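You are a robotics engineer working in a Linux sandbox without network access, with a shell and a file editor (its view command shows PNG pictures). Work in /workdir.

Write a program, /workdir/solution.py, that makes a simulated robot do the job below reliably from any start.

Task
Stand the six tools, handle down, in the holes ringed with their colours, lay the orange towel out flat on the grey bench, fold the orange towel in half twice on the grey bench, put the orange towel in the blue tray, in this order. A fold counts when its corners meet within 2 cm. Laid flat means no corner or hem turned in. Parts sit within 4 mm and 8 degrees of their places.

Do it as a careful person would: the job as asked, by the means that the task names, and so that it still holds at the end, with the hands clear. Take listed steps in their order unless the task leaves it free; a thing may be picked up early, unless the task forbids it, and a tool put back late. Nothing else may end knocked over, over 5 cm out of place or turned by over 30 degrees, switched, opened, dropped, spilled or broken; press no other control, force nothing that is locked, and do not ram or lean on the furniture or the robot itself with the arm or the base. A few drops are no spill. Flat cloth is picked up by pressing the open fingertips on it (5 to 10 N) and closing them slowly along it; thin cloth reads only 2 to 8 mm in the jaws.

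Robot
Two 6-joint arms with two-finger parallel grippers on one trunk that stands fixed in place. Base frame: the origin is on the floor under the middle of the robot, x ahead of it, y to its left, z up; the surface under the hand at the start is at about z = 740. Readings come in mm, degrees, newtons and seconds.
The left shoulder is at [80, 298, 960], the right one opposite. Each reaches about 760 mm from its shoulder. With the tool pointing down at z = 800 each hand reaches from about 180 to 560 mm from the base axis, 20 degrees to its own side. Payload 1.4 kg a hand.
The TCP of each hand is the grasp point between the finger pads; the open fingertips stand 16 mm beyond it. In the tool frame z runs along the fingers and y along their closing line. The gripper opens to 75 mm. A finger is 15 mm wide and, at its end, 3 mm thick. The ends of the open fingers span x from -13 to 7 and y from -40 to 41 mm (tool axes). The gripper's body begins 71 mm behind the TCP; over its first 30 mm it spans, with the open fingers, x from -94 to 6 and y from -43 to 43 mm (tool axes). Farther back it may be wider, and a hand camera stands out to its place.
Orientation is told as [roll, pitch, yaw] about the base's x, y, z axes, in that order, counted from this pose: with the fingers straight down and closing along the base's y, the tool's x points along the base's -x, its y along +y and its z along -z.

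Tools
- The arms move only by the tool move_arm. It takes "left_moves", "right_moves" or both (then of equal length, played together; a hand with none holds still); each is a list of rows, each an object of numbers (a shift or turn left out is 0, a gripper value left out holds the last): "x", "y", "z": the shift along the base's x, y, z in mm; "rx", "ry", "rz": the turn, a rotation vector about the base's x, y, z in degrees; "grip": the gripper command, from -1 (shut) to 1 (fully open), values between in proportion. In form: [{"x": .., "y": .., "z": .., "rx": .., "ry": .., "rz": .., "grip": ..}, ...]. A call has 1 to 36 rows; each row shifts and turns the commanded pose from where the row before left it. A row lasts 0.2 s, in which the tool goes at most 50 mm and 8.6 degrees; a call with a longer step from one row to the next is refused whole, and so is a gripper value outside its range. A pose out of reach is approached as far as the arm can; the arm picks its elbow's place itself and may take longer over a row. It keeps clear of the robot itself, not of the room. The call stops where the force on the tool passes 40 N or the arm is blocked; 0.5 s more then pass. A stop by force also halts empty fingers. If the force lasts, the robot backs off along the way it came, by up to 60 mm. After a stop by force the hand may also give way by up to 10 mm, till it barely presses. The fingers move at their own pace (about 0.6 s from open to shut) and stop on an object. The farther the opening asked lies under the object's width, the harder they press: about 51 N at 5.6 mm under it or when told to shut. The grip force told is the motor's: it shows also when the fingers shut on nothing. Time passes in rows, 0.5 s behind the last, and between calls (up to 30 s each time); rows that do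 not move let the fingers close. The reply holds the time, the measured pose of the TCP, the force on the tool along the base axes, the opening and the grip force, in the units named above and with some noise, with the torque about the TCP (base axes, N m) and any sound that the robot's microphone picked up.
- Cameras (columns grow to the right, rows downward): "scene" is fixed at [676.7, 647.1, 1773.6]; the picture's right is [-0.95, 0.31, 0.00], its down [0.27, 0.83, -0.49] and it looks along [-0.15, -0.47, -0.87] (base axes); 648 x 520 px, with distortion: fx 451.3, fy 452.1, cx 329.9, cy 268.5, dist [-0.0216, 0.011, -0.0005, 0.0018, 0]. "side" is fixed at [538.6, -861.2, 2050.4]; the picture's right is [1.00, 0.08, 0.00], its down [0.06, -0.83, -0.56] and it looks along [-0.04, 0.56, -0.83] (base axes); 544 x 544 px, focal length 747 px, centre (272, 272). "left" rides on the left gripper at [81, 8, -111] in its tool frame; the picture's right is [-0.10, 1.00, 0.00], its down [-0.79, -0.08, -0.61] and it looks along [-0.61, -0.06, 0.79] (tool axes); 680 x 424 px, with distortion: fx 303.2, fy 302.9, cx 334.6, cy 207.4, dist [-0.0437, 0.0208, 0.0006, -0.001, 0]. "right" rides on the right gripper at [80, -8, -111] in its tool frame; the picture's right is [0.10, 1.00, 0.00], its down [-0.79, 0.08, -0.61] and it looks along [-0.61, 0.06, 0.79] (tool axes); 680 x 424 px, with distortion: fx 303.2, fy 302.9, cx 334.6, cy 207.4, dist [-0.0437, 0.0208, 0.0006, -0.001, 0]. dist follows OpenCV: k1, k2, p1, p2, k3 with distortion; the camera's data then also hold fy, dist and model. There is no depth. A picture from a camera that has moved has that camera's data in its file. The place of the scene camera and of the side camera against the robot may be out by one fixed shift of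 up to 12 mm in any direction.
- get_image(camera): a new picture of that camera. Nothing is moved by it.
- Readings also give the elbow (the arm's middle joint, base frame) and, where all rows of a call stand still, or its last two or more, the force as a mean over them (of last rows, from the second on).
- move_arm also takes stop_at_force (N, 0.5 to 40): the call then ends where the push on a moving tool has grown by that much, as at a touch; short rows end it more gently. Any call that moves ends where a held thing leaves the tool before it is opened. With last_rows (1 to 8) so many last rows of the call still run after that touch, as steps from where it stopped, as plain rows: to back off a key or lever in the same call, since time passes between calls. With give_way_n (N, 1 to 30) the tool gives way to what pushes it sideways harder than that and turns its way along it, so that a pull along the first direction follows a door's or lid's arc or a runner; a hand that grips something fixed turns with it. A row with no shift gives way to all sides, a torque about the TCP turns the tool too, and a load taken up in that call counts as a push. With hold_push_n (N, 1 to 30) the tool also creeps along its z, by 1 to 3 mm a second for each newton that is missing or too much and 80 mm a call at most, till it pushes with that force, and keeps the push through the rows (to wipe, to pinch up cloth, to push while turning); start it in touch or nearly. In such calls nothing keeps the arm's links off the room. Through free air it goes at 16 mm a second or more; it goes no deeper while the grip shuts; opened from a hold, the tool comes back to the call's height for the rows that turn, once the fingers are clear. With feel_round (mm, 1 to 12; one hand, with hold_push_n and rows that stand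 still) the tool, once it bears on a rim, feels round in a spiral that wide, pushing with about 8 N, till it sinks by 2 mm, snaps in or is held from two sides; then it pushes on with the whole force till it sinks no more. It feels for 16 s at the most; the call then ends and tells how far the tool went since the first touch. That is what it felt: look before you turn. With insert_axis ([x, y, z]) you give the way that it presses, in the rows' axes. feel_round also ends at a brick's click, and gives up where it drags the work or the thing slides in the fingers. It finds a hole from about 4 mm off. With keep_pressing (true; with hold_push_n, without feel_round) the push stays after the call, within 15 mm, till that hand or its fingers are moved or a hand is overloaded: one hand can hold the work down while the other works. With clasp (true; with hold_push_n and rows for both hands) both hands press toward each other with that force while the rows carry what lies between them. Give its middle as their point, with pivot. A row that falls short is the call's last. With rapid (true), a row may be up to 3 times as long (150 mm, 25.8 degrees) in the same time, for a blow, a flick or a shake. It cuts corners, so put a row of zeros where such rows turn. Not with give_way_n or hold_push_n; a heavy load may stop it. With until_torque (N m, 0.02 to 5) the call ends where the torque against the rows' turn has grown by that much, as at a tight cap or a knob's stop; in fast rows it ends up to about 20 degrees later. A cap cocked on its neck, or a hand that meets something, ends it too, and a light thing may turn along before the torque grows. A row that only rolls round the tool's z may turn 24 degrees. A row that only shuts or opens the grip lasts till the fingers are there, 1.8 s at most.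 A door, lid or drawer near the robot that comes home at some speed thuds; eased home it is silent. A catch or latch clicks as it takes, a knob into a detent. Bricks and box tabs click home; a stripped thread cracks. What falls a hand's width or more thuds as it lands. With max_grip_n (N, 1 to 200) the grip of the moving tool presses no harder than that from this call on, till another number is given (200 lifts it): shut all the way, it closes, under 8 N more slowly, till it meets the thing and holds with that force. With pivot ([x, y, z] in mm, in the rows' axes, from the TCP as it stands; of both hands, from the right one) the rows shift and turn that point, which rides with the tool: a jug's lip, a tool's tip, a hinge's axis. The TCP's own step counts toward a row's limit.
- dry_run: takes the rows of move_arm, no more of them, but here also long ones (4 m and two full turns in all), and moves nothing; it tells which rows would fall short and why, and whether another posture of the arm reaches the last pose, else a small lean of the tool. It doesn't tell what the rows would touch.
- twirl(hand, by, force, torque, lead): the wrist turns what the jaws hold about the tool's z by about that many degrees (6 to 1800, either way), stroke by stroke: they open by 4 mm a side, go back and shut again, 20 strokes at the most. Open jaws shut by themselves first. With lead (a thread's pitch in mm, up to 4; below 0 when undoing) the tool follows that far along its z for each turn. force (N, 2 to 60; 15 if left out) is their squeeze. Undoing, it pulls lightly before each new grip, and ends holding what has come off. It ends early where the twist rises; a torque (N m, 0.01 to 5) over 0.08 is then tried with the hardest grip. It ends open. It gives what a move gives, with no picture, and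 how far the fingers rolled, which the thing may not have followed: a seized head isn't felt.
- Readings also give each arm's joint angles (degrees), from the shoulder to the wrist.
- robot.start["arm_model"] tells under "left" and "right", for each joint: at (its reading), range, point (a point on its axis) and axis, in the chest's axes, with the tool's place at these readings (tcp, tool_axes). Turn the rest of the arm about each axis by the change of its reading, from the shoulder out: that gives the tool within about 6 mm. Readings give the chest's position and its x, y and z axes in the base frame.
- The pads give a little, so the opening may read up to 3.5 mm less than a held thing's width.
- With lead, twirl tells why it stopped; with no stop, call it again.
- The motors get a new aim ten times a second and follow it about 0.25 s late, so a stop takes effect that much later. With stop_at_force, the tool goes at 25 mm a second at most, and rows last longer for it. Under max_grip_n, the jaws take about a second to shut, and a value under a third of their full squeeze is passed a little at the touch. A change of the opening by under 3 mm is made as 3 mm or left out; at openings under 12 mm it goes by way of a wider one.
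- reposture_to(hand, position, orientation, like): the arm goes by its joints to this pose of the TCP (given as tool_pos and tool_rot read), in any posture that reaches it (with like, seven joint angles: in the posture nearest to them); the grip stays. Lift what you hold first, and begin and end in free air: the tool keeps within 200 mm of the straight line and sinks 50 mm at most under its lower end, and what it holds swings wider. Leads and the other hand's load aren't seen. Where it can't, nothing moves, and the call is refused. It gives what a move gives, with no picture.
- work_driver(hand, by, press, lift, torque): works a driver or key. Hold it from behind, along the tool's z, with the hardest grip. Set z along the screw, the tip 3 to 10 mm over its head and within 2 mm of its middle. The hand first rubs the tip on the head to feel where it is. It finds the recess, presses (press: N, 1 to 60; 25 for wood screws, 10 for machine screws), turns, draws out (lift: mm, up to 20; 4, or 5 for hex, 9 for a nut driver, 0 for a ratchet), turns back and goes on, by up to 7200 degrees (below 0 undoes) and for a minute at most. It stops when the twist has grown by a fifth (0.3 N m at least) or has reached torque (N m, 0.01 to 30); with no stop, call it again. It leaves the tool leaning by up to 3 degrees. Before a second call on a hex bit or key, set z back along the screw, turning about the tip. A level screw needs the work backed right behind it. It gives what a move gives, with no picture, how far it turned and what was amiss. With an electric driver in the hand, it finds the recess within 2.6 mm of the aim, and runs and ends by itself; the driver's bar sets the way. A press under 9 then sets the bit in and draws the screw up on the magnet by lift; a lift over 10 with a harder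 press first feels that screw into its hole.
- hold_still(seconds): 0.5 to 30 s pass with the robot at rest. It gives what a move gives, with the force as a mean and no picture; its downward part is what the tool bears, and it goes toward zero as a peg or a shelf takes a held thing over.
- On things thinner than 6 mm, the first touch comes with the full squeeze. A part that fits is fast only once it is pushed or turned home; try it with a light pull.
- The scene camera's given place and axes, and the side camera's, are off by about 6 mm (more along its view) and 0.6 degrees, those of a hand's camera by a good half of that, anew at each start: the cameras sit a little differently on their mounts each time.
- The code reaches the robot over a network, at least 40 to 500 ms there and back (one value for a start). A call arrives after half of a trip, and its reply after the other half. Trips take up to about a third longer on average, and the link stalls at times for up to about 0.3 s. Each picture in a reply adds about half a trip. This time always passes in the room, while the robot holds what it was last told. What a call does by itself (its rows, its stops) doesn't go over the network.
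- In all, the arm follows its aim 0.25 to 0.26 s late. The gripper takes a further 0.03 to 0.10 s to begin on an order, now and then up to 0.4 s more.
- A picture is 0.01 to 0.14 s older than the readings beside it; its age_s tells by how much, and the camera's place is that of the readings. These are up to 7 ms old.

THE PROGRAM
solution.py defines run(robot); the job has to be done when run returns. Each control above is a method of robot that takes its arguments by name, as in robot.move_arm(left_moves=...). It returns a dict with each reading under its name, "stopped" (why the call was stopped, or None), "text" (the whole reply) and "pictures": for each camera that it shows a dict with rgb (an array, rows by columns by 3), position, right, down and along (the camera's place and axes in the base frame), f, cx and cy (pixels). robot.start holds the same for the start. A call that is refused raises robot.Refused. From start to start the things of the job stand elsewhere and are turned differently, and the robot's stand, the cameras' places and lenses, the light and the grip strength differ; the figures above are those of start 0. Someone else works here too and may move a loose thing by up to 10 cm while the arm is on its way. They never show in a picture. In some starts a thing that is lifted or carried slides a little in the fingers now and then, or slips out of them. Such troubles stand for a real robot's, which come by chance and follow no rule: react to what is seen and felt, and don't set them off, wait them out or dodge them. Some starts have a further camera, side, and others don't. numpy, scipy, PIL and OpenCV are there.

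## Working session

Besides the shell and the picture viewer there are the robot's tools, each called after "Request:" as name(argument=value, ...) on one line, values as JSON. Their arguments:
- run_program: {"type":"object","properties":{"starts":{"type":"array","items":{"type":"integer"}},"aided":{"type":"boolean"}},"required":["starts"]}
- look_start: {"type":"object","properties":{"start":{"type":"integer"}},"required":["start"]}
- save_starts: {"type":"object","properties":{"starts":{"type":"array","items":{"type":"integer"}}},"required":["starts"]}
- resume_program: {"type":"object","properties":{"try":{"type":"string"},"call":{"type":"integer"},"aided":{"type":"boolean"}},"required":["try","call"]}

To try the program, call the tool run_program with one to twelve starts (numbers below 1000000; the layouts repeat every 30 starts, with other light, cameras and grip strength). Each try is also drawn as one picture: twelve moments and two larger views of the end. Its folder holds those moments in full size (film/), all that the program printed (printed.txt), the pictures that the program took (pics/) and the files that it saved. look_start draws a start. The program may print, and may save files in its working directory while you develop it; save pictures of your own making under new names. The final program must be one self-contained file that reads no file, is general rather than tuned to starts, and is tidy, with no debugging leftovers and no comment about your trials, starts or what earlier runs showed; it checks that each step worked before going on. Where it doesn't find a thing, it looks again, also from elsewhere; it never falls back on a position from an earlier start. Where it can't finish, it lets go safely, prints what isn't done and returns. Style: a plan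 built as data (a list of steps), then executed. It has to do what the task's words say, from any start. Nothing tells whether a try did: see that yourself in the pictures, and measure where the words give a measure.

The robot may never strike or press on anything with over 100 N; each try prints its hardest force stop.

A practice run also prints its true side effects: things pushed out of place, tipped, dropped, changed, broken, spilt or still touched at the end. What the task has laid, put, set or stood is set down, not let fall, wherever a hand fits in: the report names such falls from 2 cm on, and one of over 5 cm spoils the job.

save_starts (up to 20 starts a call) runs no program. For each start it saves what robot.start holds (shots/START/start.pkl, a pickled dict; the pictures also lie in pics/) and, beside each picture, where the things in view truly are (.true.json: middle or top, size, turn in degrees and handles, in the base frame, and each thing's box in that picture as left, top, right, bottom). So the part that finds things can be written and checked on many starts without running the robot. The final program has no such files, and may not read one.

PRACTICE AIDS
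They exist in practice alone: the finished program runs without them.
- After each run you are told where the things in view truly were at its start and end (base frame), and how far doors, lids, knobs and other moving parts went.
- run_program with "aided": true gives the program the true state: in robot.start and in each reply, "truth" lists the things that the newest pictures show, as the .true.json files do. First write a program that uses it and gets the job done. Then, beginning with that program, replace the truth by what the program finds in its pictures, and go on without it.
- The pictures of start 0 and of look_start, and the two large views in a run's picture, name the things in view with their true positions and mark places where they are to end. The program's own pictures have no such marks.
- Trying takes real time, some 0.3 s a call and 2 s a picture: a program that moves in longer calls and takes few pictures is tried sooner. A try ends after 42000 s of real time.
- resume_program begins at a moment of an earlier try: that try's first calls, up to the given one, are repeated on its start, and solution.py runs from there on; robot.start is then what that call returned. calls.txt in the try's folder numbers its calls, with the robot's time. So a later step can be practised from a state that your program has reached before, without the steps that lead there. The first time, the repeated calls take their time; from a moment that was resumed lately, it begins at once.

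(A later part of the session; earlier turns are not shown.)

```bash
cd /workdir/dev; cat src/60_tools.py
```

```text
# ---------------------------------------------------------------- standing the tools
# A handle is given as (end, axis): the middle of its free end, and the direction from there to the head.

GRASP_LEAN, GRASP_OPENING, LET_GO_OPENING = 22.0, 34.0, 26.0
# A handle that meets the near rim slides in as the wrist yields, one on the far rim jams: so aim a little short.
HOLE_AIM = np.array([-0.6, 0.0, 0.0])


def handle_in(frame, handle):
    return frame[0] + frame[1] @ handle[0], frame[1] @ handle[1]


def handle_scores(views, colour, ends, axes, first=2.0):
    """For each of many handles, how well the views show its colour on it, from first on, and none around it: 1 at best."""
    s = np.arange(first, HANDLE_LENGTH - 1, 3.0)
    total = count = 0
    for view in views:
        mask = cv2.GaussianBlur(colour_mask(view, colour).astype(np.float32), (0, 0), 0.8)
        side = unit(np.cross(axes, ends - view.pose[0]))[:, None]

        def amount(image, stations, offsets):
            return sum(sample(image, view.project(ends[:, None] + stations[:, None] * axes[:, None] + o * side)).sum(1) for o in offsets) / len(offsets)

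        shown = amount(view.free, s, (-3.5, 0, 3.5))
        beyond = np.array([-3.0, -6, -9, HANDLE_LENGTH + 4, HANDLE_LENGTH + 8])[0 if first < 5 else 3:]
        total = total + 1.5 * amount(mask, s, (-3.5, 0, 3.5)) - 0.5 * shown - amount(mask, s, (-10, 10)) - amount(mask, beyond, (0,))
        count = count + shown
    return total / max(count.max(), 8)


def fit_handle(views, colour, handle, frame, spread, with_end=True):
    """Fits a handle to the edges in the views; spread tells its freedom in the frame's axes. Also tells the share of edges that agree."""
    middle = handle[0] + HANDLE_LENGTH / 2 * handle[1]

    def trial(x):
        axis = turn(frame @ x[3:]) @ handle[1]
        return middle + frame @ x[:3] - HANDLE_LENGTH / 2 * axis, axis

    def edges_in(view, x):
        outline = Outline()
        outline.handle(*trial(x), view.pose[0], colour, 20, with_end)
        return outline.arrays()

    x = np.zeros(6)
    for reach in (7, 4, 3, 2):
        matches = [match_edges(view, view.pose, edges_in(view, x), reach, reach > 2) for view in views]

        def misfit(y):
            across = np.concatenate([((view.project(edges_in(view, y)[0][found]) - uv) * normal).sum(1)
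                                     for view, (uv, normal, found) in zip(views, matches)]) / max(reach / 5, 0.5)
            return np.concatenate([np.sign(across) * np.sqrt(np.log1p(across ** 2)), y / spread])

        solved = least_squares(misfit, x, method='lm', max_nfev=60)
        x = solved.x
    in_view = sum(view.sees(edges_in(view, x)[0]).sum() for view in views)
    return trial(x), (abs(solved.fun[:-6]) < 1.3).sum() / max(in_view, 20)


def lying_handle(views, colour, middle, yaw):
    """The handle that lies near this middle and heading, from two views or more; or None."""
    rng = np.random.default_rng(0)
    mean, spread = np.array([*middle, yaw, 0.0]), np.array([9, 9, 12, 6, 7.0])
    for _ in range(6):
        x = mean + spread * rng.standard_normal((1200, 5))
        axes = np.column_stack([np.cos(np.radians(x[:, 3])), np.sin(np.radians(x[:, 3])), np.tan(np.radians(x[:, 4]))])
        axes = unit(axes)
        scores = handle_scores(views, colour, x[:, :3] - HANDLE_LENGTH / 2 * axes, axes)
        elite = x[np.argsort(scores)[-40:]]
        mean, spread = elite.mean(0), 1.3 * elite.std(0) + 0.2
    k = scores.argmax()
    middle, axis = x[k, :3], axes[k]

    def head_shows(way):
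        line = middle + np.outer(np.arange(4.0, 32, 2) + HANDLE_LENGTH / 2, way)
        side = 17 * unit(np.cross(way, UP))
        shown = [sample(v.lab, v.project(np.array([line - side / 6, line, line + side / 6, line - side, line + side]))) for v in views]
        return np.mean([length(s[:3, None] - s[None, 3:]).min(1).mean() for s in shown])

    axis = max((axis, -axis), key=head_shows)
    (end, axis), share = fit_handle(views, colour, (middle - HANDLE_LENGTH / 2 * axis, axis), np.eye(3), np.full(6, 3.0))
    LOG('  candidate', middle, yaw, scores[k], share, end, axis * 57.3)
    above_bench = min(end[2], end[2] + HANDLE_LENGTH * axis[2]) > BENCH - 4
    return (end, axis) if scores[k] > 0.45 and share > 0.55 and above_bench else None


def find_fixtures(scene):
    """Looks for the stand and the board anew; returns the views."""
    rig, board, stand = scene.rig, scene.board, scene.stand
    withdraw(rig)
    views = [rig.look(name) for name in rig.fixed]
    found = set()
    for fixture, shift, swerve in ((stand, 0, 20), (board, 0, -20), (stand, -90, 40), (stand, 90, -30)):
        if fixture not in found:
            view = look_at(rig, rig.left, fixture.to_base(fixture.middle + [0, shift, 0]), 360, swerve)
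            if view:
                views.append(view)
                if stand.anchor(view, [level_pose(*search_stand(view, stand.rings))]):
                    found.add(stand)
                if board.anchor(view, [stand.pose, level_pose(*search_board(view)[:2])]):
                    found.add(board)
    if stand not in found:
        raise Failure('the stand is not in view')
    return views


def likely_places(scene, colour, views):
    """Middles and headings at which a tool may lie: in its notch, where the views show its colour, and where further views do."""
    end, axis = handle_in(scene.board.pose, scene.board.in_notch(colour))
    yield end + HANDLE_LENGTH / 2 * axis, heading(axis)
    plan, marks = Plan((120, -200), (860, 560), 4.0), [[(s, 0, 0) for s in np.linspace(-48, 48, 13)]]
    for further in ((), ((350, 50), (600, 50), (350, 430), (600, 430))):
        views = views + [view for xy in further for view in [look_at(scene.rig, scene.rig.left, at_height(xy, BENCH), 400)] if view]
        layers = {z: standing_out(plan, views, [colour], z, 1.0) for z in (7, 19, 31, 43)}
        for _ in range(3):
            (_, xy, yaw), z = max(((best_match(plan, [layer], marks, range(0, 180, 8)), z) for z, layer in layers.items()), key=lambda b: b[0][0])
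            yield at_height(xy, BENCH + z), yaw
            for layer in layers.values():
                layer[length(plan.xy - xy) < 40] = 0


def find_tool(scene, colour, views):
    """Finds a tool that is not where it was, by looking at the likely places from close by."""
    rig, board = scene.rig, scene.board
    board.lying.pop(colour, None)
    for middle, yaw in likely_places(scene, colour, views):
        close = [view for swerve in (-40, 40) for view in [look_at(rig, rig.left, middle, 270, swerve)] if view]
        handle = len(close) == 2 and lying_handle(close, colour, middle, yaw)
        if handle:
            board.lying[colour] = handle_in(undo(board.pose), handle)
            return
    raise Failure('it is nowhere to be seen')


def plan_grasp(scene, colour, handle, stations):
    """The hand's pose that takes this handle with most room and reach, with the camera toward the handle's end; or None."""
    end, axis = handle
    level = along(heading(axis))
    points = np.vstack([gripper_points(GRASP_OPENING), gripper_points(2 * HANDLE_RADIUS)])
    best = (-4.0, None)
    for roll in (0, -8, 8, -16, 16, -24, 24, -34, 34):
        tilt = swing_onto(level, axis) @ turn(roll * level)
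        R = tilt @ hand_axes(heading(axis), -GRASP_LEAN)
        for station in stations:
            for height in (4, 7, 10, 12):
                pose = end + station * axis + height * tilt @ UP, R
                reach = min(scene.rig.left.slack(raised(pose, up)) for up in (0, 60))
                if reach > 2:
                    room = scene.clearance(pose[0] + points @ R.T, but=colour)
                    merit = min(room, 3.5) + 0.2 * min(reach, 10) - 0.03 * abs(roll) - 0.3 * height + 0.06 * (station - stations[0])
                    best = max(best, (merit, pose, room, reach, roll, station, height), key=lambda b: b[0])
    LOG('  grasp', best[0], *best[2:])
    return best[1]


def holds_tool(arm):
    return 7 < arm.width < 16


def take_tool(scene, colour):
    """Picks up a lying tool; returns its handle in the hand's frame."""
    rig, board, arm = scene.rig, scene.board, scene.rig.left
    end, axis = handle = handle_in(board.pose, board.lying[colour])
    grasp = (plan_grasp(scene, colour, handle, (50, 56, 62, 68))
             or plan_grasp(scene, colour, (end + HANDLE_LENGTH * axis, -axis), (48, 54, 60)))
    if grasp is None:
        raise Failure('the hand cannot get at it')
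    held = handle_in(undo(grasp), handle)
    hover = raised(grasp, 55)
    above = at_height(hover[0], max(hover[0][2] + 40, min(arm.pose[0][2], BENCH + 170))), hover[1]
    rig.move({arm: [above], rig.right: [rest_pose(rig.right)]}, straight=False, openings={arm: GRASP_OPENING}, rest=0)
    rig.move({arm: [hover]}, rest=3)
    view = rig.look('left')
    if abs(board.lying[colour][0] - board.in_notch(colour)[0]).max() < 8:
        handle = handle_in(board.anchor(view) or board.pose, board.lying[colour])
    seen, share = fit_handle([view], colour, handle, rz(heading(axis)), np.array([8, 3, 0.5, 0.3, 0.3, 2.0]))
    score = handle_scores([view], colour, seen[0][None], seen[1][None])[0]
    LOG('  lying', seen[0] - handle[0], seen[1] * 57.3, share, score)
    if share < 0.5 or score < 0.25:
        raise Failure('it has moved')
    R = swing_onto(axis, seen[1]) @ grasp[1]
    grasp = seen[0] - R @ held[0], R
    rig.move({arm: [raised(grasp, 25)]}, speed=90, rest=2)
    rig.settle({arm: raised(grasp, 25)}, 2.0, weights=(1, 1, 0.4))
    rig.move({arm: [grasp]}, speed=50, rest=2)
    LOG('  settled', rig.settle({arm: grasp}, 1.3), arm.pose[0] - grasp[0])
    rig.grip([arm], [24, 16, 0], rest=2)
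    end, axis = handle_in(undo(arm.pose), seen)
    del board.lying[colour]
    rig.move({arm: [raised(grasp, 25)]}, speed=60, rest=0)
    if not holds_tool(arm):
        raise Failure('it is not in the fingers')
    return end * [1, 0, 1], unit(axis * [1, 0, 1])


def lay_tool_back(scene, colour, held):
    """Lays the held tool into its notch and lets go."""
    rig, board, arm = scene.rig, scene.board, scene.rig.left
    end, axis = handle_in(board.pose, board.in_notch(colour))
    R = hand_axes(heading(axis) + (180 if held[1][0] > 0 else 0), -GRASP_LEAN)
    R = swing_onto(R @ held[1], axis) @ R
    R = max((turn(roll * axis) @ R for roll in (0, -12, 12, -24, 24)), key=lambda R: min(arm.slack((end - R @ held[0], R)), 8))
    goal = end + 2 * UP - R @ held[0], R
    rig.move({arm: [raised(arm.pose, max(BENCH + 150 - arm.pose[0][2], 0)), raised(goal, 110)]}, straight=False, rest=0)
    for height in (25, 0):
        rig.move({arm: [raised(goal, height)]}, speed=70, rest=2)
        rig.settle({arm: raised(goal, height)}, 2.0, tries=2)
    rig.grip([arm], [18, GRASP_OPENING], rest=2)
    rig.move({arm: [raised(goal, 70)]})
    board.lying[colour] = board.in_notch(colour)


def watching_pose(scene, colour):
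    """Where the right hand sees a hole from the side, past the tools that stand."""
    stand, arm = scene.stand, scene.rig.right
    target, R = stand.to_base(stand.hole(colour) + 20 * UP), hand_axes(stand.yaw + 58, 50)
    poses = [(target - distance * R @ unit([-0.43, 0, 0.9]) - R @ arm.mount()[0], R) for distance in range(300, 520, 20)]
    return next((pose for pose in poses if arm.slack(pose) > 5), rest_pose(arm))


def upright_pose(held, end):
    """The hand's pose, in the stand's frame, that holds the tool upright with its handle's end at this place."""
    R = hand_axes(0, 90 - GRASP_LEAN)
    R = swing_onto(R @ held[1], UP) @ R
    return end - R @ held[0], R


def measure_held(scene, colour, held):
    """Looks at the held tool with both hands; returns its handle in the hand's frame, and the stand's frame if the left hand saw it."""
    rig, stand, arm = scene.rig, scene.stand, scene.rig.left
    views = [rig.look('right'), rig.look('left')]
    if not holds_tool(arm):
        raise Failure('it has slipped out of the fingers')
    DUMP('held', ([copy.deepcopy(v) for v in views], stand, held, colour, arm))
    aside = stand.anchor(views[0])
    if aside is None:
        raise Failure('the stand has moved')
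    frame = stand.anchor(views[1])
    views[0].pose = chain(frame or aside, chain(undo(aside), views[0].pose))
    parts = [arm.pose[0] + part @ arm.pose[1].T for part in gripper_parts(arm.width + 2)]
    ring = stand.to_base([stand.hole(colour) + (RING_RADIUS + 1) * along(a) for a in range(0, 360, 30)])
    views[0].hide(parts + [ring])
    views[1].hide([np.vstack(parts[3:6] + parts[8:11]), ring])
    slips = np.array([(angle, slide) for angle in range(-30, 31, 2) for slide in range(-30, 31, 2)])
    ends, axes = np.array([handle_in((arm.pose[0], arm.pose[1] @ ry(a)), (held[0] + s * held[1], held[1])) for a, s in slips]).transpose(1, 0, 2)
    scores = handle_scores(views, colour, ends, axes) - 0.002 * abs(slips).sum(1)
    k = scores.argmax()
    seen, share = fit_handle(views, colour, (ends[k], axes[k]), arm.pose[1], np.array([3, 1.5, 3, 1.5, 4, 1.5]))
    found = handle_in(undo(arm.pose), seen)
    over = handle_in(undo(frame or aside), seen)
    LOG('  measured', scores[k], share, found[0], found[1] * 57.3, 'over hole', over[0] - stand.hole(colour), over[1] * 57.3, frame is None)
    if scores[k] < 0.25:
        raise Failure('it does not sit in the fingers as it should')
    return found, frame


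def aim_at_hole(scene, colour, held):
    """Looks and corrects until the handle's end is just over its hole."""
    rig, stand, arm = scene.rig, scene.stand, scene.rig.left
    aim = stand.hole(colour) + HOLE_AIM
    for attempt in range(7):
        held, seen = measure_held(scene, colour, held)
        frame = seen or stand.pose
        end, axis = handle_in(undo(frame), handle_in(arm.pose, held))
        miss = end - aim
        near = length(axis[:2]) < 0.04 and miss[2] < 12
        if seen and near and abs(miss[0]) < 1.8 + 0.1 * attempt and abs(miss[1]) < 1.0 + 0.1 * attempt:
            break
        goal = chain(frame, upright_pose(held, aim + 6 * UP))
        fine = near and length(miss[:2]) < 5
        if not fine:
            rig.move({arm: [raised(goal, max(miss[2] - 14, 0)), goal]}, speed=50, rest=2)
        rig.settle({arm: goal}, 0.7 if fine else 1.0, held[0], (1, 1, 0.4), swing=not fine)
    return held, frame


def lower_into_hole(scene, colour, held, frame):
    """Lowers the handle to the bottom of the hole, as far as the hand has room; tells whether it went in."""
    rig, arm = scene.rig, scene.rig.left
    aim, above = scene.stand.hole(colour) + HOLE_AIM, arm.pose

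    def miss():
        return handle_in(undo(frame), handle_in(arm.pose, held))[0] - aim

    def pose_at(ahead, depth):
        return above[0] + frame[1] @ [ahead - first[0], 0, -depth - first[2]], above[1]

    first = miss()
    for ahead, depth in ((0, 8), (-3, 9), (0, 13)):
        rig.move({arm: [pose_at(ahead, depth)]}, speed=25, rest=2)
        LOG('  down', depth, miss(), arm.force)
        if miss()[2] < -5.5:
            break
    else:
        rig.move({arm: [raised(above, 3)]}, speed=40, rest=2)
        return False
    points = gripper_points(LET_GO_OPENING) @ above[1].T
    deepest = next((d for d in np.arange(HOLE_DEPTH - 1, 18, -1) if scene.clearance(pose_at(0, d)[0] + points) > 2.5), 18)
    for depth in (17, deepest):
        rig.move({arm: [pose_at(0.4, depth)]}, speed=25, rest=2)
    LOG('  down', depth, miss(), arm.force)
    return miss()[2] < -12


def put_in_hole(scene, colour, held):
    """Turns the held tool upright, sets it down in its hole, and backs away."""
    rig, stand, arm = scene.rig, scene.stand, scene.rig.left
    hole, watch = stand.hole(colour), watching_pose(scene, colour)
    rig.move({arm: [raised(arm.pose, max(BENCH + 115 - arm.pose[0][2], 0))] + [stand.placed(upright_pose(held, hole + way)) for way in ([-65, 0, 50], 25 * UP)],
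              rig.right: [rig.right.pose, pose_between(rig.right.pose, watch, 0.6), watch]}, speed=120, rest=3)
    for _ in range(4):
        held, frame = aim_at_hole(scene, colour, held)
        if lower_into_hole(scene, colour, held, frame):
            break
    else:
        raise Failure('it does not go into its hole')
    rig.grip([arm], [17, LET_GO_OPENING], rest=2)
    (p, R), back = arm.pose, -along(stand.yaw)
    rig.move({arm: [(p + 35 * back + 16 * UP, R), (p + 70 * back + 70 * UP, R)]}, speed=70, rest=1)


def stands_in_hole(scene, colour, view):
    frame = scene.stand.anchor(view)
    if frame is None:
        return False
    end, axis = handle_in(frame, scene.stand.in_hole(colour))
    axes = unit(axis + [(x, y, 0) for x in (-0.03, 0, 0.03) for y in (-0.03, 0, 0.03)])
    score = handle_scores([view], colour, np.tile(end, (len(axes), 1)), axes, HOLE_DEPTH + 4).max()
    LOG('  STANDS', colour, score, [(o['tilt'], o['foot_top_z'][0]) for n, o in _STATE['truth'].items() if n.startswith(colour + ' ') and 'tray' not in n])
    return score > 0.5


def stand_tool(scene, colour, trouble=None):
    """Stands one tool in its hole, looking for things anew whenever they are not as expected."""
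    rig, arm = scene.rig, scene.rig.left
    held = None
    for attempt in range(6):
        try:
            if trouble:
                views = find_fixtures(scene)
                if held and not holds_tool(arm):
                    held = None
                if held and attempt >= 3:
                    held = lay_tool_back(scene, colour, held)
                if not held:
                    rig.move({arm: [rest_pose(arm)], rig.right: [watching_pose(scene, colour)]}, straight=False, openings={arm: FULL_OPENING}, rest=3)
                    if stands_in_hole(scene, colour, rig.look('right')):
                        break
                    rig.move({rig.right: [rest_pose(rig.right)]}, straight=False)
                    find_tool(scene, colour, views)
            held = held or take_tool(scene, colour)
            if held[1][0] > 0:
                held = lay_tool_back(scene, colour, held)
                held = take_tool(scene, colour)
            put_in_hole(scene, colour, held)
            held = None
            if stands_in_hole(scene, colour, rig.look('right')):
                break
            raise Failure('it does not stand in its hole')
        except TROUBLES as failure:
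            trouble = failure
            LOG('TROUBLE', colour, failure, '' if isinstance(failure, Failure) else traceback.format_exc())
    else:
        if held and holds_tool(arm):
            lay_tool_back(scene, colour, held)
        raise trouble
    scene.stand.filled.add(colour)


def check_tools(scene):
    """Looks whether all tools still stand, and sees to those that do not seem to."""
    rig, stand = scene.rig, scene.stand
    middle = min(COLOURS, key=lambda colour: abs(stand.hole(colour)[1]))
    travel(scene, {rig.left: rest_pose(rig.left), rig.right: watching_pose(scene, middle)})
    view = rig.look('right')
    for colour in [colour for colour in COLOURS if not stands_in_hole(scene, colour, view)]:
        stand.filled.discard(colour)
        stand_tool(scene, colour, Failure('it does not stand any more'))
```

```bash
cd /workdir/dev; cat w4.py; echo ------; cat w3.py; echo ------; cat env.py; echo -----; cat g1.py; echo -----; cat s3.py; echo ----; cat w1.py; echo; cat w2.py
```

```text
exec(open('/workdir/dev/w3.py').read().split("if __name__")[0])
from scipy.spatial.distance import pdist
def layer_corners(view, corner, outward, top):
    plan = Plan(corner[:2] - 75, corner[:2] + 75, 0.5)
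    shading = plan.lay(view, np.log(view.rgb[..., :2].astype(np.float32).sum(2) + 10), top)
    slope = [np.dstack(np.gradient(cv2.GaussianBlur(shading, (0, 0), s), plan.cell)) for s in (SIG, 3.5*SIG)]
    steps = length(slope[0] - slope[1])
    stack = (plan.lay(view, view.towel.astype(np.float32), top) > 0.5) & (length(plan.xy - corner[:2]) < 75)
    even = steps < max(K * np.median(steps[stack]), FLOOR)
    patch = largest_patch(cv2.morphologyEx((stack & even).astype(np.uint8), cv2.MORPH_OPEN, disc(R)) > 0)
    pts=[]
    for mask, a in ((patch, 0), (stack, -28), (stack, 0), (stack, 28)):
        cells = plan.xy[mask]; out = cells @ along(outward + a)[:2]
        pts.append(cells[out > out.max() - 1].mean(0))
    pts[0] += OUT*along(outward)[:2]
    return np.array(pts), plan, patch, steps
SIG,K,FLOOR,R,OUT=1.6,3.5,0.008,6,4.0
if __name__=='__main__':
    ims=[]
    for s,f,c in samples():
        v=load(f)[0]; fp=towel_footprint([v],765); 
        uv=v.project(c+[0,0,3]); tr=v.on_level(uv,768)[:,:2]
        cells=fp.cells[length(fp.cells-tr.mean(0))<70]; corner=cells[(cells@along(-40)[:2]).argmax()]
        pts,plan,patch,steps=layer_corners(v,corner,-42,768)
        im=np.dstack([plan.lay(v,v.rgb[...,k].astype(np.float32),768) for k in (2,1,0)]).clip(0,255).astype(np.uint8)
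        im=np.ascontiguousarray(im); cv2.drawContours(im,cv2.findContours(patch.astype(np.uint8),cv2.RETR_LIST,1)[0],-1,(0,255,0),1)
        for k,p in enumerate(pts):
            ij=np.unravel_index(length(plan.xy-p).argmin(),plan.shape); cv2.circle(im,(int(ij[1]),int(ij[0])),3,(255,255,255) if k else (0,255,0),-1)
        im=im[30:250,50:270].copy()
        cv2.putText(im,'%s %d true %d'%(s,pdist(pts).max(),pdist(c[:,:2]).max()),(2,14),0,0.5,(0,255,255),1); ims.append(im)
    mont(ims,'/workdir/dev/m.png',7,1.0)
------
exec(open('/workdir/dev/env.py').read())
import re,ast
def samples(run='084'):
    out=[]
    for d in sorted(glob.glob('/workdir/runs/%s_start*'%run)):
        fs=sorted(glob.glob(d+'/d*_hover.pkl')); k=0; c=None
        for l in open(d+'/log.txt'):
            if ' CARRY ' in l: c=np.array(ast.literal_eval(l.split('| ')[1])); 
            if 'STEP' in l: c=None
            if re.search(r'  sight (left|right) \[',l):
                if c is not None: out.append((d[-3:],fs[k],c))
                k+=1
    return out
if __name__=='__main__':
    ims=[]
    for s,f,c in samples():
        v=load(f)[0]; m=c.mean(0)
        plan=Plan(m[:2]-[70,50],m[:2]+[50,70],0.5)
        im=np.dstack([plan.lay(v,v.rgb[...,k].astype(np.float32),765) for k in (2,1,0)]).clip(0,255).astype(np.uint8)
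        im=np.ascontiguousarray(im)
        cv2.putText(im,s+str((c[1:,:2]-c[0,:2]).astype(int).tolist()).replace(' ',''),(2,14),0,0.4,(0,255,255),1); ims.append(im)
    mont(ims,'/workdir/dev/m.png',7,1.0)
------
import glob, sys
sys.path.insert(0, '/workdir/dev')
for _f in sorted(glob.glob('/workdir/dev/src/[0-9]*.py')) + ['/workdir/dev/devlib.py']:
    exec(compile(open(_f).read(), _f, 'exec'))
ALIAS()
from mont import mont
def LOG(*a): print(*[round(float(x), 2) if isinstance(x, (float, np.floating)) else x for x in a])
def SAVE(name, image): pass
def DUMP(name, thing): pass
def load(f): return pickle.load(open(f, 'rb'))
import json
def picture_of(f):
    p = json.load(open(f[:-4] + '.json')); p['rgb'] = cv2.imread(f)[..., ::-1].copy(); return p
class Replay:
    "gives the pictures of a run in their order"
    def __init__(self, run):
        self.start = load('/workdir/shots/%s/start.pkl' % run.split('start')[1])
        self.files = [f for f in sorted(glob.glob('/workdir/runs/%s/pics/*.png' % run)) if not os.path.basename(f).startswith('000')]
    def get_image(self, camera):
        f = self.files.pop(0); assert camera in os.path.basename(f), (f, camera)
        return {'pictures': {camera: picture_of(f)}}
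def survey_views(run, n=14):
    r = Replay(run); rig = Rig(r); views = []
    while len(views) < n:
        name = os.path.basename(r.files[0])[:-4].split('_')[-1]
        if name == 'right' and len(views) > 4 and views[-1].name == 'left': break
        views.append(rig.look(name))
    return rig, views
class Fake:
    "a robot that goes exactly where it is told"
    Refused = Exception
    def __init__(self, scene): self.scene = scene
def fake(scene):
    rig = scene.rig
    def play(aims, grips=None, rest=0, **k):
        for a in aims:
            a.aim = aims[a][-1]; a.q = a.aim.copy()
            if grips and a in grips: a.width = max(grips[a][-1], 4)
        return True
    rig.play = play
    for a in rig.arms.values(): a.aims = lambda track: track
-----
# offline dry run with a drawn world
exec(open('/workdir/dev/f1.py').read().split("if __name__")[0])
CHECKPOINT=ORDER=lambda *a:None
def dry(s,verbose):
    global LOG
    sc,d=scene_of(s); fake(sc); rig=sc.rig; tr=d['blue tray']; W=dict(tray=Tray(level_pose(tr.get('centre',tr.get('top')),tr['yaw']+90)))
    for a in rig.arms.values(): a.q=a.joints_for(rest_pose(a)); a.aim=a.q.copy()
    A=np.array(d['orange towel']['own_corners'][2][:2]); c=np.array(d['orange towel']['centre'][:2])
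    W['towel']=np.array([A,A+130*along(85)[:2],c+[0,110],c+[-90,20],c+[-50,-70],A+130*along(172)[:2]]);W['h']=6
    pics=rig.robot.start['pictures']
    def look_(n):
        v=View(n,dict(pics[n]),rig.fixed[n] if n in rig.fixed else rig.arms[n].camera()); im=np.full_like(v.rgb,100)
        g=v.on_level(np.stack(np.meshgrid(np.arange(im.shape[1]),np.arange(im.shape[0])),-1)+.5,BENCH); g1=v.on_level(np.stack(np.meshgrid(np.arange(im.shape[1]),np.arange(im.shape[0])),-1)+.5,BENCH+30)
        plan=Plan((0,-700),(1000,600),1.0)
        for poly,h,col in ((W['tray'].corners,30,(30,70,130)),(W['towel'],W['h'],(170,85,35))):
            m=plan.fill(poly)
            for k in (0,.5,1): im[plan.read(m,g+(g1-g)*k*h/30)>.5]=col
        v.rgb=im
        if n in rig.arms: rig.arms[n].hide_gripper(v)
        return v
    rig.look=look_
    G=globals(); saved={}
    def hook(name,after=None,before=None):
        f=saved[name]=G[name]
        def g(*a,**k):
            before and before(); r=f(*a,**k); after and after(); return r
        G[name]=g
    o=lambda *p:sc.workplace+np.array(p,float)
    def tr_(): h=o(25,-170);u=along(40)[:2];v=along(130)[:2];e=h+350*u; W['towel']=np.array([e,e-70*u+70*v,h+60*u+50*v,h+60*u-50*v,e-70*u-70*v])
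    def st(t,h=6): return lambda:W.update(towel=t(),h=h)
    hook('trail',before=tr_); hook('shift_tray',after=lambda:W.update(tray=Tray(sc.tray.pose)))
    hook('trade_corner',before=st(lambda:np.array([o(20,200),o(20,-200),o(240,-85),o(180,-25),o(200,57)])-[0,sc.workplace[1]]))
    hook('lay_near',after=st(lambda:rectangle(o(203,-12),2,(162,145))))
    hook('lay_far',after=st(lambda:rectangle(o(193,-13),-4,(190,148)))); hook('smooth',after=st(lambda:rectangle(o(203,3),2,(204,148))))
    def apex(): W['towel']=rectangle(o(150,2),1,(60,149)) if W['h']==6 else rectangle(o(150,0),-2,(58,102))
    hook('take_hem',after=apex)
    hook('fold_over',after=lambda:W.update(towel=rectangle(o(106,-4),-2,(102,154)),h=12) if W['h']==6 else W.update(towel=rectangle(o(133,0),-2,(77,102)),h=22))
    hook('turn_towel',after=st(lambda:rectangle(o(160,0),-2,(154,102)),12))
    hook('put_in_tray',after=st(lambda:rectangle(sc.tray.pose[0],0,(102,77)),22))
    saved['stretch']=G['stretch']; G['stretch']=lambda scene:(saved['stretch'](scene),450)[1]
    saved['TOWEL']=G['TOWEL']; G['TOWEL']=lambda:np.array([[900,900,0.]]*4)
    lines=[]; LOG=lambda *a:lines.append(' '.join(str(round(float(x),2) if isinstance(x,(float,np.floating)) else x) for x in a))
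    t=time.time(); VAR.update(until=1,rng=np.random.default_rng(0))
    try: left=execute(sc,[Step('', lambda s: None, None, 1)] + [s._replace(tries=1) for s in build_plan(sc)[6:-1]])
    finally:
        G.update(saved)
        if verbose: print('\n'.join(l[:330] for l in lines))
    import re
    worst=[(int(m[2]),int(m[3]),k) for k,l in enumerate(lines) if 'carry' in l or 'stages' in l for m in re.findall(r'(-?\d+)/(-?\d+)/(-?\d+)/(-?\d+)',l)]
    print(s,'left',[x.name for x in left][:1],[l[:80] for l in lines if 'TROUBLE' in l],'slack',min(worst),'room',min(w[1:] for w in worst),'travel',min((float(l.split()[-1]),k) for k,l in enumerate(lines) if 'travel' in l),round(time.time()-t))
for s in sys.argv[2:]: dry(int(s),int(sys.argv[1]))
-----
import sys,re,glob,numpy as np,json
from scipy.spatial.distance import pdist
num=lambda s:np.array([float(x) for x in re.findall(r'-?\d+\.?\d*(?:e-?\d+)?',s)])
I=lambda a:str(np.round(a).astype(int).tolist()).replace(' ','')
def rel(C,yaw):
    a=np.radians(yaw); R=np.array([[np.cos(a),-np.sin(a),0],[np.sin(a),np.cos(a),0],[0,0,1]])
    return (C-[*C[0,:2],740])@R
def quad(C,yaw):
    r=rel(C,yaw); return 'A2%-8s B2%-12s B1%-12s m%2d'%(I(r[1,:2]),I(r[3]),I(r[2]),round(pdist(C[:,:2]).max()))
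def pair(C,yaw):
    r=rel(C,yaw); return 'A%-12s B%-12s'%(I(r[1]),I(r[3]-[*r[2,:2],0]))
for which in (1,2,3):
  print('FOLD',which)
  for run in sys.argv[1:]:
   for d in sorted(glob.glob(f'/workdir/runs/{run}_start*'),key=lambda d:int(d.split('start')[-1])):
    step=None; var=''; name=d.split('start')[-1]
    for l in open(d+'/log.txt'):
        m=re.match(r'\s*([\d.]+) #(\d+)\s+(\S+)(.*)',l)
        if not m: continue
        t,n,key,rest=m.groups()
        if key=='STEP': step=1 if rest.endswith('in half') else 2 if rest.endswith('again') else 3 if rest.endswith('in the tray') else None; got={}; downs=[]
        if key=='FOLDVAR': var=rest
        if step!=which: continue
        if key in('held','down','RELEASED','SPREAD','GAPS','CARRY','CARRIED','TRAY'):
            h,c=rest.split('|'); got[key]=num(h),np.array(json.loads(c)),h
            if key=='down': downs.append(got[key][0])
        if key in('HELD','HUNG','IN'): got[key]=num(rest)
        if which<3 and key in('DONE','NOT') and 'RELEASED' in got:
            C=np.array(json.loads(rest.split('| ')[-1])); yaw=got['RELEASED'][0][0]; h=got['held'][0]
            s='%s%s %s w%4.1f %4.1f miss %-22s'%(name,var,key[0],h[3],h[7],' '.join('%d/%d'%(v[2],v[8]) for v in downs[1:]))
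            f=pair if which==1 else quad
            s+=' | rel '+f(got['RELEASED'][1],yaw)+' | end '+f(C,yaw)+' mv'+I((C-got['down'][1])[0,:2])+' '+(I(np.minimum(got['GAPS'][0],99)) if 'GAPS' in got and len(got['GAPS'][0]) else '')
            print(s)
        if which==3 and key in('CARRIED','TRAY') and 'CARRY' in got:
            b=got.pop('CARRY'); y0=b[0][-1]; a=got[key]; y1=a[0][-1]+(-90 if key=='TRAY' else 0)
            print(name,b[2].split()[0],key[:4],'w%.1f>%.1f>%.1f'%(got['HELD'][0],got['HUNG'][0],got['IN'][0]),'yaw%4d'%a[0][-1],quad(b[1],y0),'|',quad(a[1],y1),a[2][:6])
----
exec(open('/workdir/dev/env.py').read())
def LOG(*a): pass
class R:
    Refused=Exception
    def __init__(s,scene): s.scene=scene; s.log=[]
    def move_arm(s,**k):
        if k.get('rapid'): s.log.append(k)
        return {'stopped':None}
for run in sys.argv[1:]:
    f=sorted(glob.glob('/workdir/runs/%s/cp_*.pkl'%run),key=lambda f:int(f.split('_')[-1][:-4]))[1]
    scene,_=load(f); rig=scene.rig; rig.robot=R(scene)
    real=rig.play
    def take(reply): rig.stopped=None
    rig.take=take
    def play(aims,grips=None,rest=0,**k):
        r=real(aims,grips,rest,**k)
        if k.get('rapid'): rig.robot.aims=aims
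        for a in aims: a.q=a.aim.copy()
        return r
    rig.play=play
    for a in rig.arms.values(): a.width=4; scene.holds[a]=hand_axes(90*a.side)
    for name,rows,y,inw in (('far',THROW_FAR,-4,20),('near',THROW_NEAR,-25,20),('near160',THROW_NEAR,-25,160)):
        ways=partial(side_by_side,scene,y,HEM_SPAN,inw)
        draw(scene,ways([(200,200),(rows[0][0],380)])); throw(scene,ways,rows)
        k=rig.robot.log[-1]
        print(run,name,len(rows)-1,len(k['left_moves'])-1,[int(max(length([r['rx'],r['ry'],r['rz']]) for r in rr)) for rr in zip(k['left_moves'][:-1],k['right_moves'][:-1])],
              'joint steps',[int(x) for x in np.max([abs(np.diff(v,axis=0)).max(1) for v in rig.robot.aims.values()],0)])

exec(open('/workdir/dev/env.py').read())
import re,ast
ims=[]
for d in sorted(glob.glob('/workdir/runs/084_start*')):
    fs=sorted(glob.glob(d+'/d*_oblique.pkl')); st=[np.array(ast.literal_eval(l.split('| ')[1])) for l in open(d+'/log.txt') if 'OBLIQUE' in l]
    for f,c in zip(fs,st):
        v=load(f)[0]; uv=v.project(c); m=uv.mean(0).astype(int)
        im=cv2.copyMakeBorder(v.rgb[...,::-1],200,200,200,200,0)[m[1]+200-90:m[1]+200+90,m[0]+200-110:m[0]+200+110]
        im=np.ascontiguousarray(cv2.rotate(cv2.resize(im,None,fx=2,fy=2,interpolation=cv2.INTER_CUBIC),cv2.ROTATE_180))
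        cv2.putText(im,d[-3:]+str((c[1:,:2]-c[0,:2]).astype(int).tolist()).replace(' ',''),(2,18),0,0.6,(0,255,255),2); ims.append(im)
mont(ims,'/workdir/dev/m.png',4,0.9)
```

```bash
cd /workdir/runs; ls -d 08[2-4]* | tr '\n' ' '; echo; for d in 084_start*; do echo $d $(stat -c '%w | %y' $d/log.txt | cut -c12-19,49-58) $(tail -1 $d/log.txt | cut -c1-20); done; df -h /workdir | tail -1; du -sh /workdir/runs; cd ..; python3 dev/s3.py 084 | cut -c1-200 | sed -n '/FOLD 3/,$p'
```

```text
082_start107 083_start121 083_start123 083_start124 083_start125 083_start128 083_start130 083_start131 083_start132 083_start133 083_start134 083_start136 083_start138 084_start150 084_start152 084_start155 084_start156 084_start157 084_start159 084_start162 084_start163 084_start164 084_start165 084_start167 084_start169 
084_start150 22:41:00 23:45:11. 942.4 #470 home [
084_start152 22:40:35 23:40:10. 874.0 #427 home [
084_start155 22:40:24 23:47:42. 1033.4 #493 TROUBLE
084_start156 22:41:08 23:47:33. 953.3 #422 home [
084_start157 22:40:54 23:50:39. 1018.9 #527 home [
084_start159 22:40:57 23:44:23. 922.3 #505 home [
084_start162 22:40:33 23:42:20. 883.9 #468 home [
084_start163 22:40:28 23:42:33. 897.2 #459 home [
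084_start164 22:40:57 23:44:09. 910.1 #484 home [
084_start165 22:40:33 23:59:37. 1263.0 #723 REPLY
084_start167 22:40:48 23:49:19. 945.0 #517 home [
084_start169 22:40:34 23:43:40. 923.8 #419 TROUBLE
/dev/vda        252G   23G   59G  28% /
21G	/workdir/runs
FOLD 3
150 V2 CARR w13.1>12.0>11.8 yaw  -4 A2[14,1]   B2[16,-1,12]   B1[-2,4,31]    m19 | A2[12,0]   B2[10,-4,12]   B1[-8,-6,30]   m20  True 
150 V1 CARR w10.1>8.9>8.9 yaw   4 A2[12,0]   B2[10,-4,12]   B1[-8,-6,30]   m20 | A2[13,0]   B2[10,-3,13]   B1[-10,-6,29]  m24  True 
150 V3 TRAY w10.6>10.1>9.7 yaw   5 A2[13,0]   B2[10,-3,13]   B1[-10,-6,29]  m24 | A2[5,-13]  B2[4,-11,15]   B1[-14,-13,40] m19  GAP 1
152 V2 CARR w12.8>12.4>12.0 yaw   0 A2[7,-1]   B2[10,1,20]    B1[-8,4,21]    m18 | A2[3,2]    B2[6,0,20]     B1[-10,-1,22]  m16  True 
152 V1 CARR w8.0>7.6>7.6 yaw   9 A2[3,2]    B2[6,0,20]     B1[-10,-1,22]  m16 | A2[16,-11] B2[19,-10,20]  B1[-2,-11,29]  m21  True 
152 V3 TRAY w10.8>10.0>9.6 yaw   0 A2[16,-11] B2[19,-10,20]  B1[-2,-11,29]  m21 | A2[12,-32] B2[21,-26,19]  B1[6,-28,22]   m34  GAP 1
155 V1 CARR w9.0>8.6>8.6 yaw   5 A2[-7,-3]  B2[6,-3,22]    B1[-15,-6,29]  m22 | A2[-3,-5]  B2[10,-1,19]   B1[-9,-8,28]   m20  True 
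155 V3 CARR w9.3>8.3>8.3 yaw   5 A2[-3,-5]  B2[10,-1,19]   B1[-9,-8,28]   m20 | A2[-7,-12] B2[3,-8,20]    B1[-16,-14,23] m22  True 
155 V2 TRAY w9.0>9.0>8.6 yaw   7 A2[-7,-12] B2[3,-8,20]    B1[-16,-14,23] m22 | A2[-14,-20] B2[-4,-21,20]  B1[-23,-24,25] m34  GAP 2
156 V2 CARR w12.9>12.6>12.2 yaw   0 A2[16,3]   B2[11,-3,15]   B1[9,3,26]     m16 | A2[14,3]   B2[13,6,15]    B1[12,7,25]    m14  True 
156 V1 CARR w8.9>8.9>8.9 yaw  17 A2[14,3]   B2[13,6,15]    B1[12,7,25]    m14 | A2[20,5]   B2[23,7,15]    B1[21,8,23]    m24  True 
156 V3 TRAY w10.7>10.0>9.6 yaw   1 A2[20,5]   B2[23,7,15]    B1[21,8,23]    m24 | A2[23,-13] B2[27,-9,35]   B1[26,-5,43]   m28  GAP 8
157 V1 CARR w8.6>8.3>8.3 yaw  14 A2[11,0]   B2[8,-2,21]    B1[-4,-5,24]   m16 | A2[17,-6]  B2[19,-8,17]   B1[6,-17,23]   m20  True 
157 V2 CARR w11.5>11.2>11.2 yaw   0 A2[17,-6]  B2[19,-8,17]   B1[6,-17,23]   m20 | A2[11,-16] B2[12,-21,8]   B1[2,-23,16]   m24  True 
157 V3 TRAY w10.1>9.4>8.6 yaw   4 A2[11,-16] B2[12,-21,8]   B1[2,-23,16]   m24 | A2[56,-98] B2[54,-108,13] B1[39,-109,17] m120  GAP 1
159 V1 CARR w8.7>8.5>8.5 yaw  16 A2[12,-2]  B2[11,0,20]    B1[-1,3,24]    m14 | A2[15,2]   B2[20,4,20]    B1[4,3,24]     m21  True 
159 V3 CARR w12.0>11.3>11.1 yaw  -6 A2[15,2]   B2[20,4,20]    B1[4,3,24]     m21 | A2[18,3]   B2[23,5,21]    B1[7,5,26]     m23  True 
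159 V2 TRAY w11.9>11.6>11.5 yaw  -2 A2[18,3]   B2[23,5,21]    B1[7,5,26]     m23 | A2[10,-3]  B2[17,2,23]    B1[2,1,27]     m17  GAP 1
162 V3 CARR w14.2>13.2>13.0 yaw  -4 A2[4,2]    B2[9,-2,21]    B1[-9,-3,24]   m18 | A2[5,1]    B2[9,2,18]     B1[-8,2,21]    m17  True 
162 V2 CARR w12.7>12.5>12.2 yaw  -4 A2[5,1]    B2[9,2,18]     B1[-8,2,21]    m17 | A2[6,3]    B2[11,4,18]    B1[-4,4,21]    m15  True 
162 V1 TRAY w8.6>8.2>7.4 yaw   9 A2[6,3]    B2[11,4,18]    B1[-4,4,21]    m15 | A2[15,-16] B2[22,-15,20]  B1[8,-18,31]   m26  GAP 1
163 V2 CARR w13.4>12.2>12.0 yaw  -1 A2[11,0]   B2[0,-10,18]   B1[-2,-6,26]   m15 | A2[11,5]   B2[-8,-9,17]   B1[-7,-5,23]   m24  True 
163 V3 CARR w8.9>8.4>8.4 yaw  -4 A2[11,5]   B2[-8,-9,17]   B1[-7,-5,23]   m24 | A2[16,11]  B2[-3,-6,21]   B1[-3,-5,27]   m26  True 
163 V1 TRAY w9.1>8.6>8.4 yaw  26 A2[16,11]  B2[-3,-6,21]   B1[-3,-5,27]   m26 | A2[31,-2]  B2[23,-11,30]  B1[24,-14,38]  m31  GAP 4
164 V2 CARR w12.9>12.3>12.2 yaw   0 A2[11,-2]  B2[14,3,19]    B1[-7,8,20]    m21 | A2[12,-2]  B2[16,4,20]    B1[-6,5,21]    m22  True 
164 V3 CARR w12.4>11.1>10.9 yaw   0 A2[12,-2]  B2[16,4,20]    B1[-6,5,21]    m22 | A2[12,3]   B2[13,4,22]    B1[-10,5,22]   m23  True 
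164 V1 TRAY w10.7>10.3>10.0 yaw  13 A2[12,3]   B2[13,4,22]    B1[-10,5,22]   m23 | A2[23,2]   B2[29,6,26]    B1[5,4,30]     m30  GAP 2
165 V1 CARR w8.8>8.4>8.2 yaw   9 A2[2,-2]   B2[3,1,24]     B1[-16,-10,23] m22 | A2[12,-5]  B2[12,-2,20]   B1[-8,-17,25]  m25  True 
165 V3 CARR w8.7>7.9>7.9 yaw   2 A2[12,-5]  B2[12,-2,20]   B1[-8,-17,25]  m25 | A2[6,-1]   B2[11,-1,18]   B1[-13,-18,24] m30  True 
165 V2 TRAY w10.0>9.8>8.5 yaw   6 A2[6,-1]   B2[11,-1,18]   B1[-13,-18,24] m30 | A2[11,-1]  B2[12,2,23]    B1[-16,-11,24] m31  GAP 2
165 V2 CARR w10.0>10.0>9.9 yaw  -3 A2[8,2]    B2[0,-14,9]    B1[-14,-10,24] m25 | A2[2,-2]   B2[-9,-21,3]   B1[-22,-27,19] m35  True 
165 V3 CARR w8.5>8.2>8.2 yaw  11 A2[2,-2]   B2[-9,-21,3]   B1[-22,-27,19] m35 | A2[4,2]    B2[-24,-17,3]  B1[-39,-24,24] m50  True 
167 V2 CARR w8.9>8.6>8.6 yaw -16 A2[8,-2]   B2[11,10,22]   B1[-8,3,23]    m20 | A2[3,-17]  B2[9,-14,23]   B1[-7,-21,25]  m22  True 
167 V1 CARR w8.2>7.9>7.9 yaw  19 A2[3,-17]  B2[9,-14,23]   B1[-7,-21,25]  m22 | A2[17,-33] B2[28,-29,12]  B1[12,-34,21]  m40  False
```

```bash
cd /workdir; python3 dev/s3.py 084 | cut -c1-200 | sed -n '1,/FOLD 3/p' | sed 's/| rel.*| end/|/'; python3 dev/s2.py 083 | cut -c1-170 | head -60
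```

```text
FOLD 1
150 4.0 D w 4.6  4.2 miss -12/7 -12/16 -8/17     | A[2,15,4]     B[4,10,21]    mv[28,-10] [13,3]
152 4.0 D w 6.4  3.6 miss -3/3 -5/2 -1/0         | A[1,6,10]     B[7,8,6]      mv[10,-2] [10,4]
155 4.0 D w 3.2  3.8 miss 1/4 0/6 0/9            | A[4,-7,8]     B[-2,2,9]     mv[9,-3] [6,4]
156 1.5 D w 4.8  3.7 miss -2/2                   | A[-2,14,3]    B[9,25,3]     mv[1,1] [23,2]
157 1.5 D w 4.0  4.3 miss -4/6 -2/8 -3/9         | A[2,12,15]    B[5,17,11]    mv[13,-8] [24,4]
159 4.0 D w 4.1  2.9 miss -6/3 -6/3 -6/7         | A[3,13,8]     B[11,18,7]    mv[18,-4] [18,3]
162 4.0 D w 4.3  4.1 miss -7/8 -9/12 -9/13       | A[-1,8,14]    B[4,12,9]     mv[29,-13] [15,5]
163 1.5 D w 4.1  4.6 miss -2/1                   | A[0,12,14]    B[8,23,4]     mv[6,-2] [21,4]
164 4.0 D w 4.0  3.8 miss -7/3 -6/0 -3/3         | A[3,12,14]    B[10,16,7]    mv[29,2] [17,4]
165 4.0 D w 4.0  4.2 miss 1/6 0/7 -1/5           | A[3,2,11]     B[-11,6,10]   mv[26,-5] [16,4]
165 1.5 D w 8.5  4.0 miss 0/3 0/7 -1/3           | A[-3,6,18]    B[7,12,16]    mv[7,-4] [12,4]
167 1.5 D w 4.3  4.0 miss 0/9 -1/10 -3/10        | A[3,8,13]     B[1,9,10]     mv[6,-10] [13,3]
167 1.5 N w 4.3  7.9 miss -8/6 -7/7 -6/8         | A[-1,18,12]   B[4,23,9]     mv[7,-2] 
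FOLD 2
150 4.0 D w12.2  7.8 miss -7/-3 -9/0 -10/0       | A2[14,1]   B2[16,-2,12]   B1[-2,4,31]    m19 mv[31,-5] [18]
152 4.0 D w10.0  8.0 miss -5/-9 -2/-10 0/-12     | A2[7,1]    B2[9,4,20]     B1[-9,2,21]    m18 mv[23,1] [24]
155 1.5 D w 9.0  8.6 miss -6/-8 -6/-6 -4/-7      | A2[-7,-3]  B2[6,-3,22]    B1[-15,-7,29]  m22 mv[3,-5] [25]
156 4.0 D w 7.0  7.4 miss -1/-5 0/-8 0/0         | A2[16,4]   B2[11,-2,15]   B1[9,4,26]     m16 mv[7,-1] [6]
157 4.0 D w 7.6  7.9 miss -7/-3 -7/-6 -9/-4      | A2[11,-1]  B2[8,-3,21]    B1[-5,-4,24]   m16 mv[30,-5] [15]
159 4.0 D w10.1  8.0 miss -10/-5 -6/-5 -15/-5    | A2[12,-1]  B2[11,1,20]    B1[-2,3,24]    m14 mv[24,16] [13]
162 1.5 D w 8.4  8.9 miss -3/-6 -2/-8 -1/-9      | A2[4,2]    B2[9,0,21]     B1[-8,-5,24]   m18 mv[11,6] [20]
163 1.5 D w 6.2  8.6 miss -2/-4 -5/-4 -3/-5      | A2[11,0]   B2[0,-10,18]   B1[-2,-6,26]   m15 mv[4,-1] [8]
164 4.0 D w12.6  7.0 miss -4/-8 -3/-12 0/-11     | A2[11,1]   B2[13,6,19]    B1[-8,7,20]    m21 mv[23,7] [44]
165 1.5 D w10.8  8.5 miss -6/-7 -5/-7 -7/-5      | A2[2,-2]   B2[3,1,24]     B1[-16,-10,23] m22 mv[8,-3] [22]
165 1.5 D w10.3  9.4 miss -7/-5 -14/-7 -8/-7     | A2[8,1]    B2[-1,-14,9]   B1[-15,-9,24]  m25 mv[14,-8] [15]
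167 1.5 D w10.2  7.9 miss -6/-7 -5/-9 -7/-8      | A2[8,0]    B2[9,12,22]    B1[-8,1,23]    m20 mv[25,5] [16]
FOLD 3
FOLD 1
083:123  D held L[22,-24] 4.2 R[24,23] 4.4 miss L[-1,-2] R[1,2] gap 239>252 | down A[-35,8,20] B[-42,15,46] | end A[4,6,15] B[3,9,8]
083:123  D held L[21,-20] 3.1 R[22,25] 4.0 miss L[1,-1] R[2,1] gap 240>251 | down A[-39,2,38] B[-43,25,34] | end A[-5,5,13] B[-3,17,11]
083:125  N held L[22,-22] 4.5 R[27,18] 6.7 miss L[2,-4] R[6,3] gap 239>262 | down A[-38,4,22] B[-38,13,22] | end A[3,-4,13] B[-11,1,12]
083:125  D held L[22,-22] 3.8 R[20,21] 3.8 miss L[-1,-2] R[3,1] gap 246>254 | down A[-45,-13,41] B[-38,24,45] | end A[-13,3,14] B[4,15,8]
083:128  N held L[21,-23] 4.2 R[21,19] 6.3 miss L[-2,-1] R[0,2] gap 238>256 | down A[-38,5,25] B[-42,15,36] | end A[2,7,13] B[-3,9,12]
083:138  D held L[23,-23] 4.4 R[21,26] 4.9 miss L[0,-1] R[1,0] gap 237>247 | down A[-38,-5,47] B[-33,22,20] | end A[3,11,6] B[9,18,18]
083:138  D held L[22,-20] 6.3 R[24,23] 2.7 miss L[1,-2] R[2,1] gap 243>252 | down A[-31,7,30] B[-37,33,41] | end A[0,7,7] B[3,18,11]
FOLD 2
083:123  N held L[42,-24] 11.2 R[39,23] 7.0 miss L[0,0] R[1,1] gap 139>141 | down B2[-37,8,63] B1[-44,3,41] | end A2[6,-4] B2[9,-8,21] B1[-22,-4,33]
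083:123  D held L[40,-25] 12.1 R[48,27] 6.6 miss L[-1,-2] R[0,1] gap 148>153 | down B2[-41,15,36] B1[-38,11,36] | end A2[7,7] B2[8,9,26] B1[-4,2,31]
083:125  D held L[46,-25] 12.5 R[43,24] 9.0 miss L[-1,0] R[0,0] gap 138>146 | down B2[-40,-2,60] B1[-52,5,29] | end A2[7,11] B2[2,-12,12] B1[-11,-8,21]
083:138  N held L[43,-26] 12.0 R[55,27] 4.8 miss L[0,0] R[0,0] gap 130>135 | down B2[-24,-9,41] B1[-31,4,30] | end A2[13,1] B2[10,-10,12] B1[-10,1,34]
083:138  D held L[44,-26] 11.6 R[40,24] 7.4 miss L[2,-1] R[1,0] gap 147>153 | down B2[-24,5,63] B1[-33,-1,30] | end A2[7,2] B2[24,7,17] B1[10,0,24]
```

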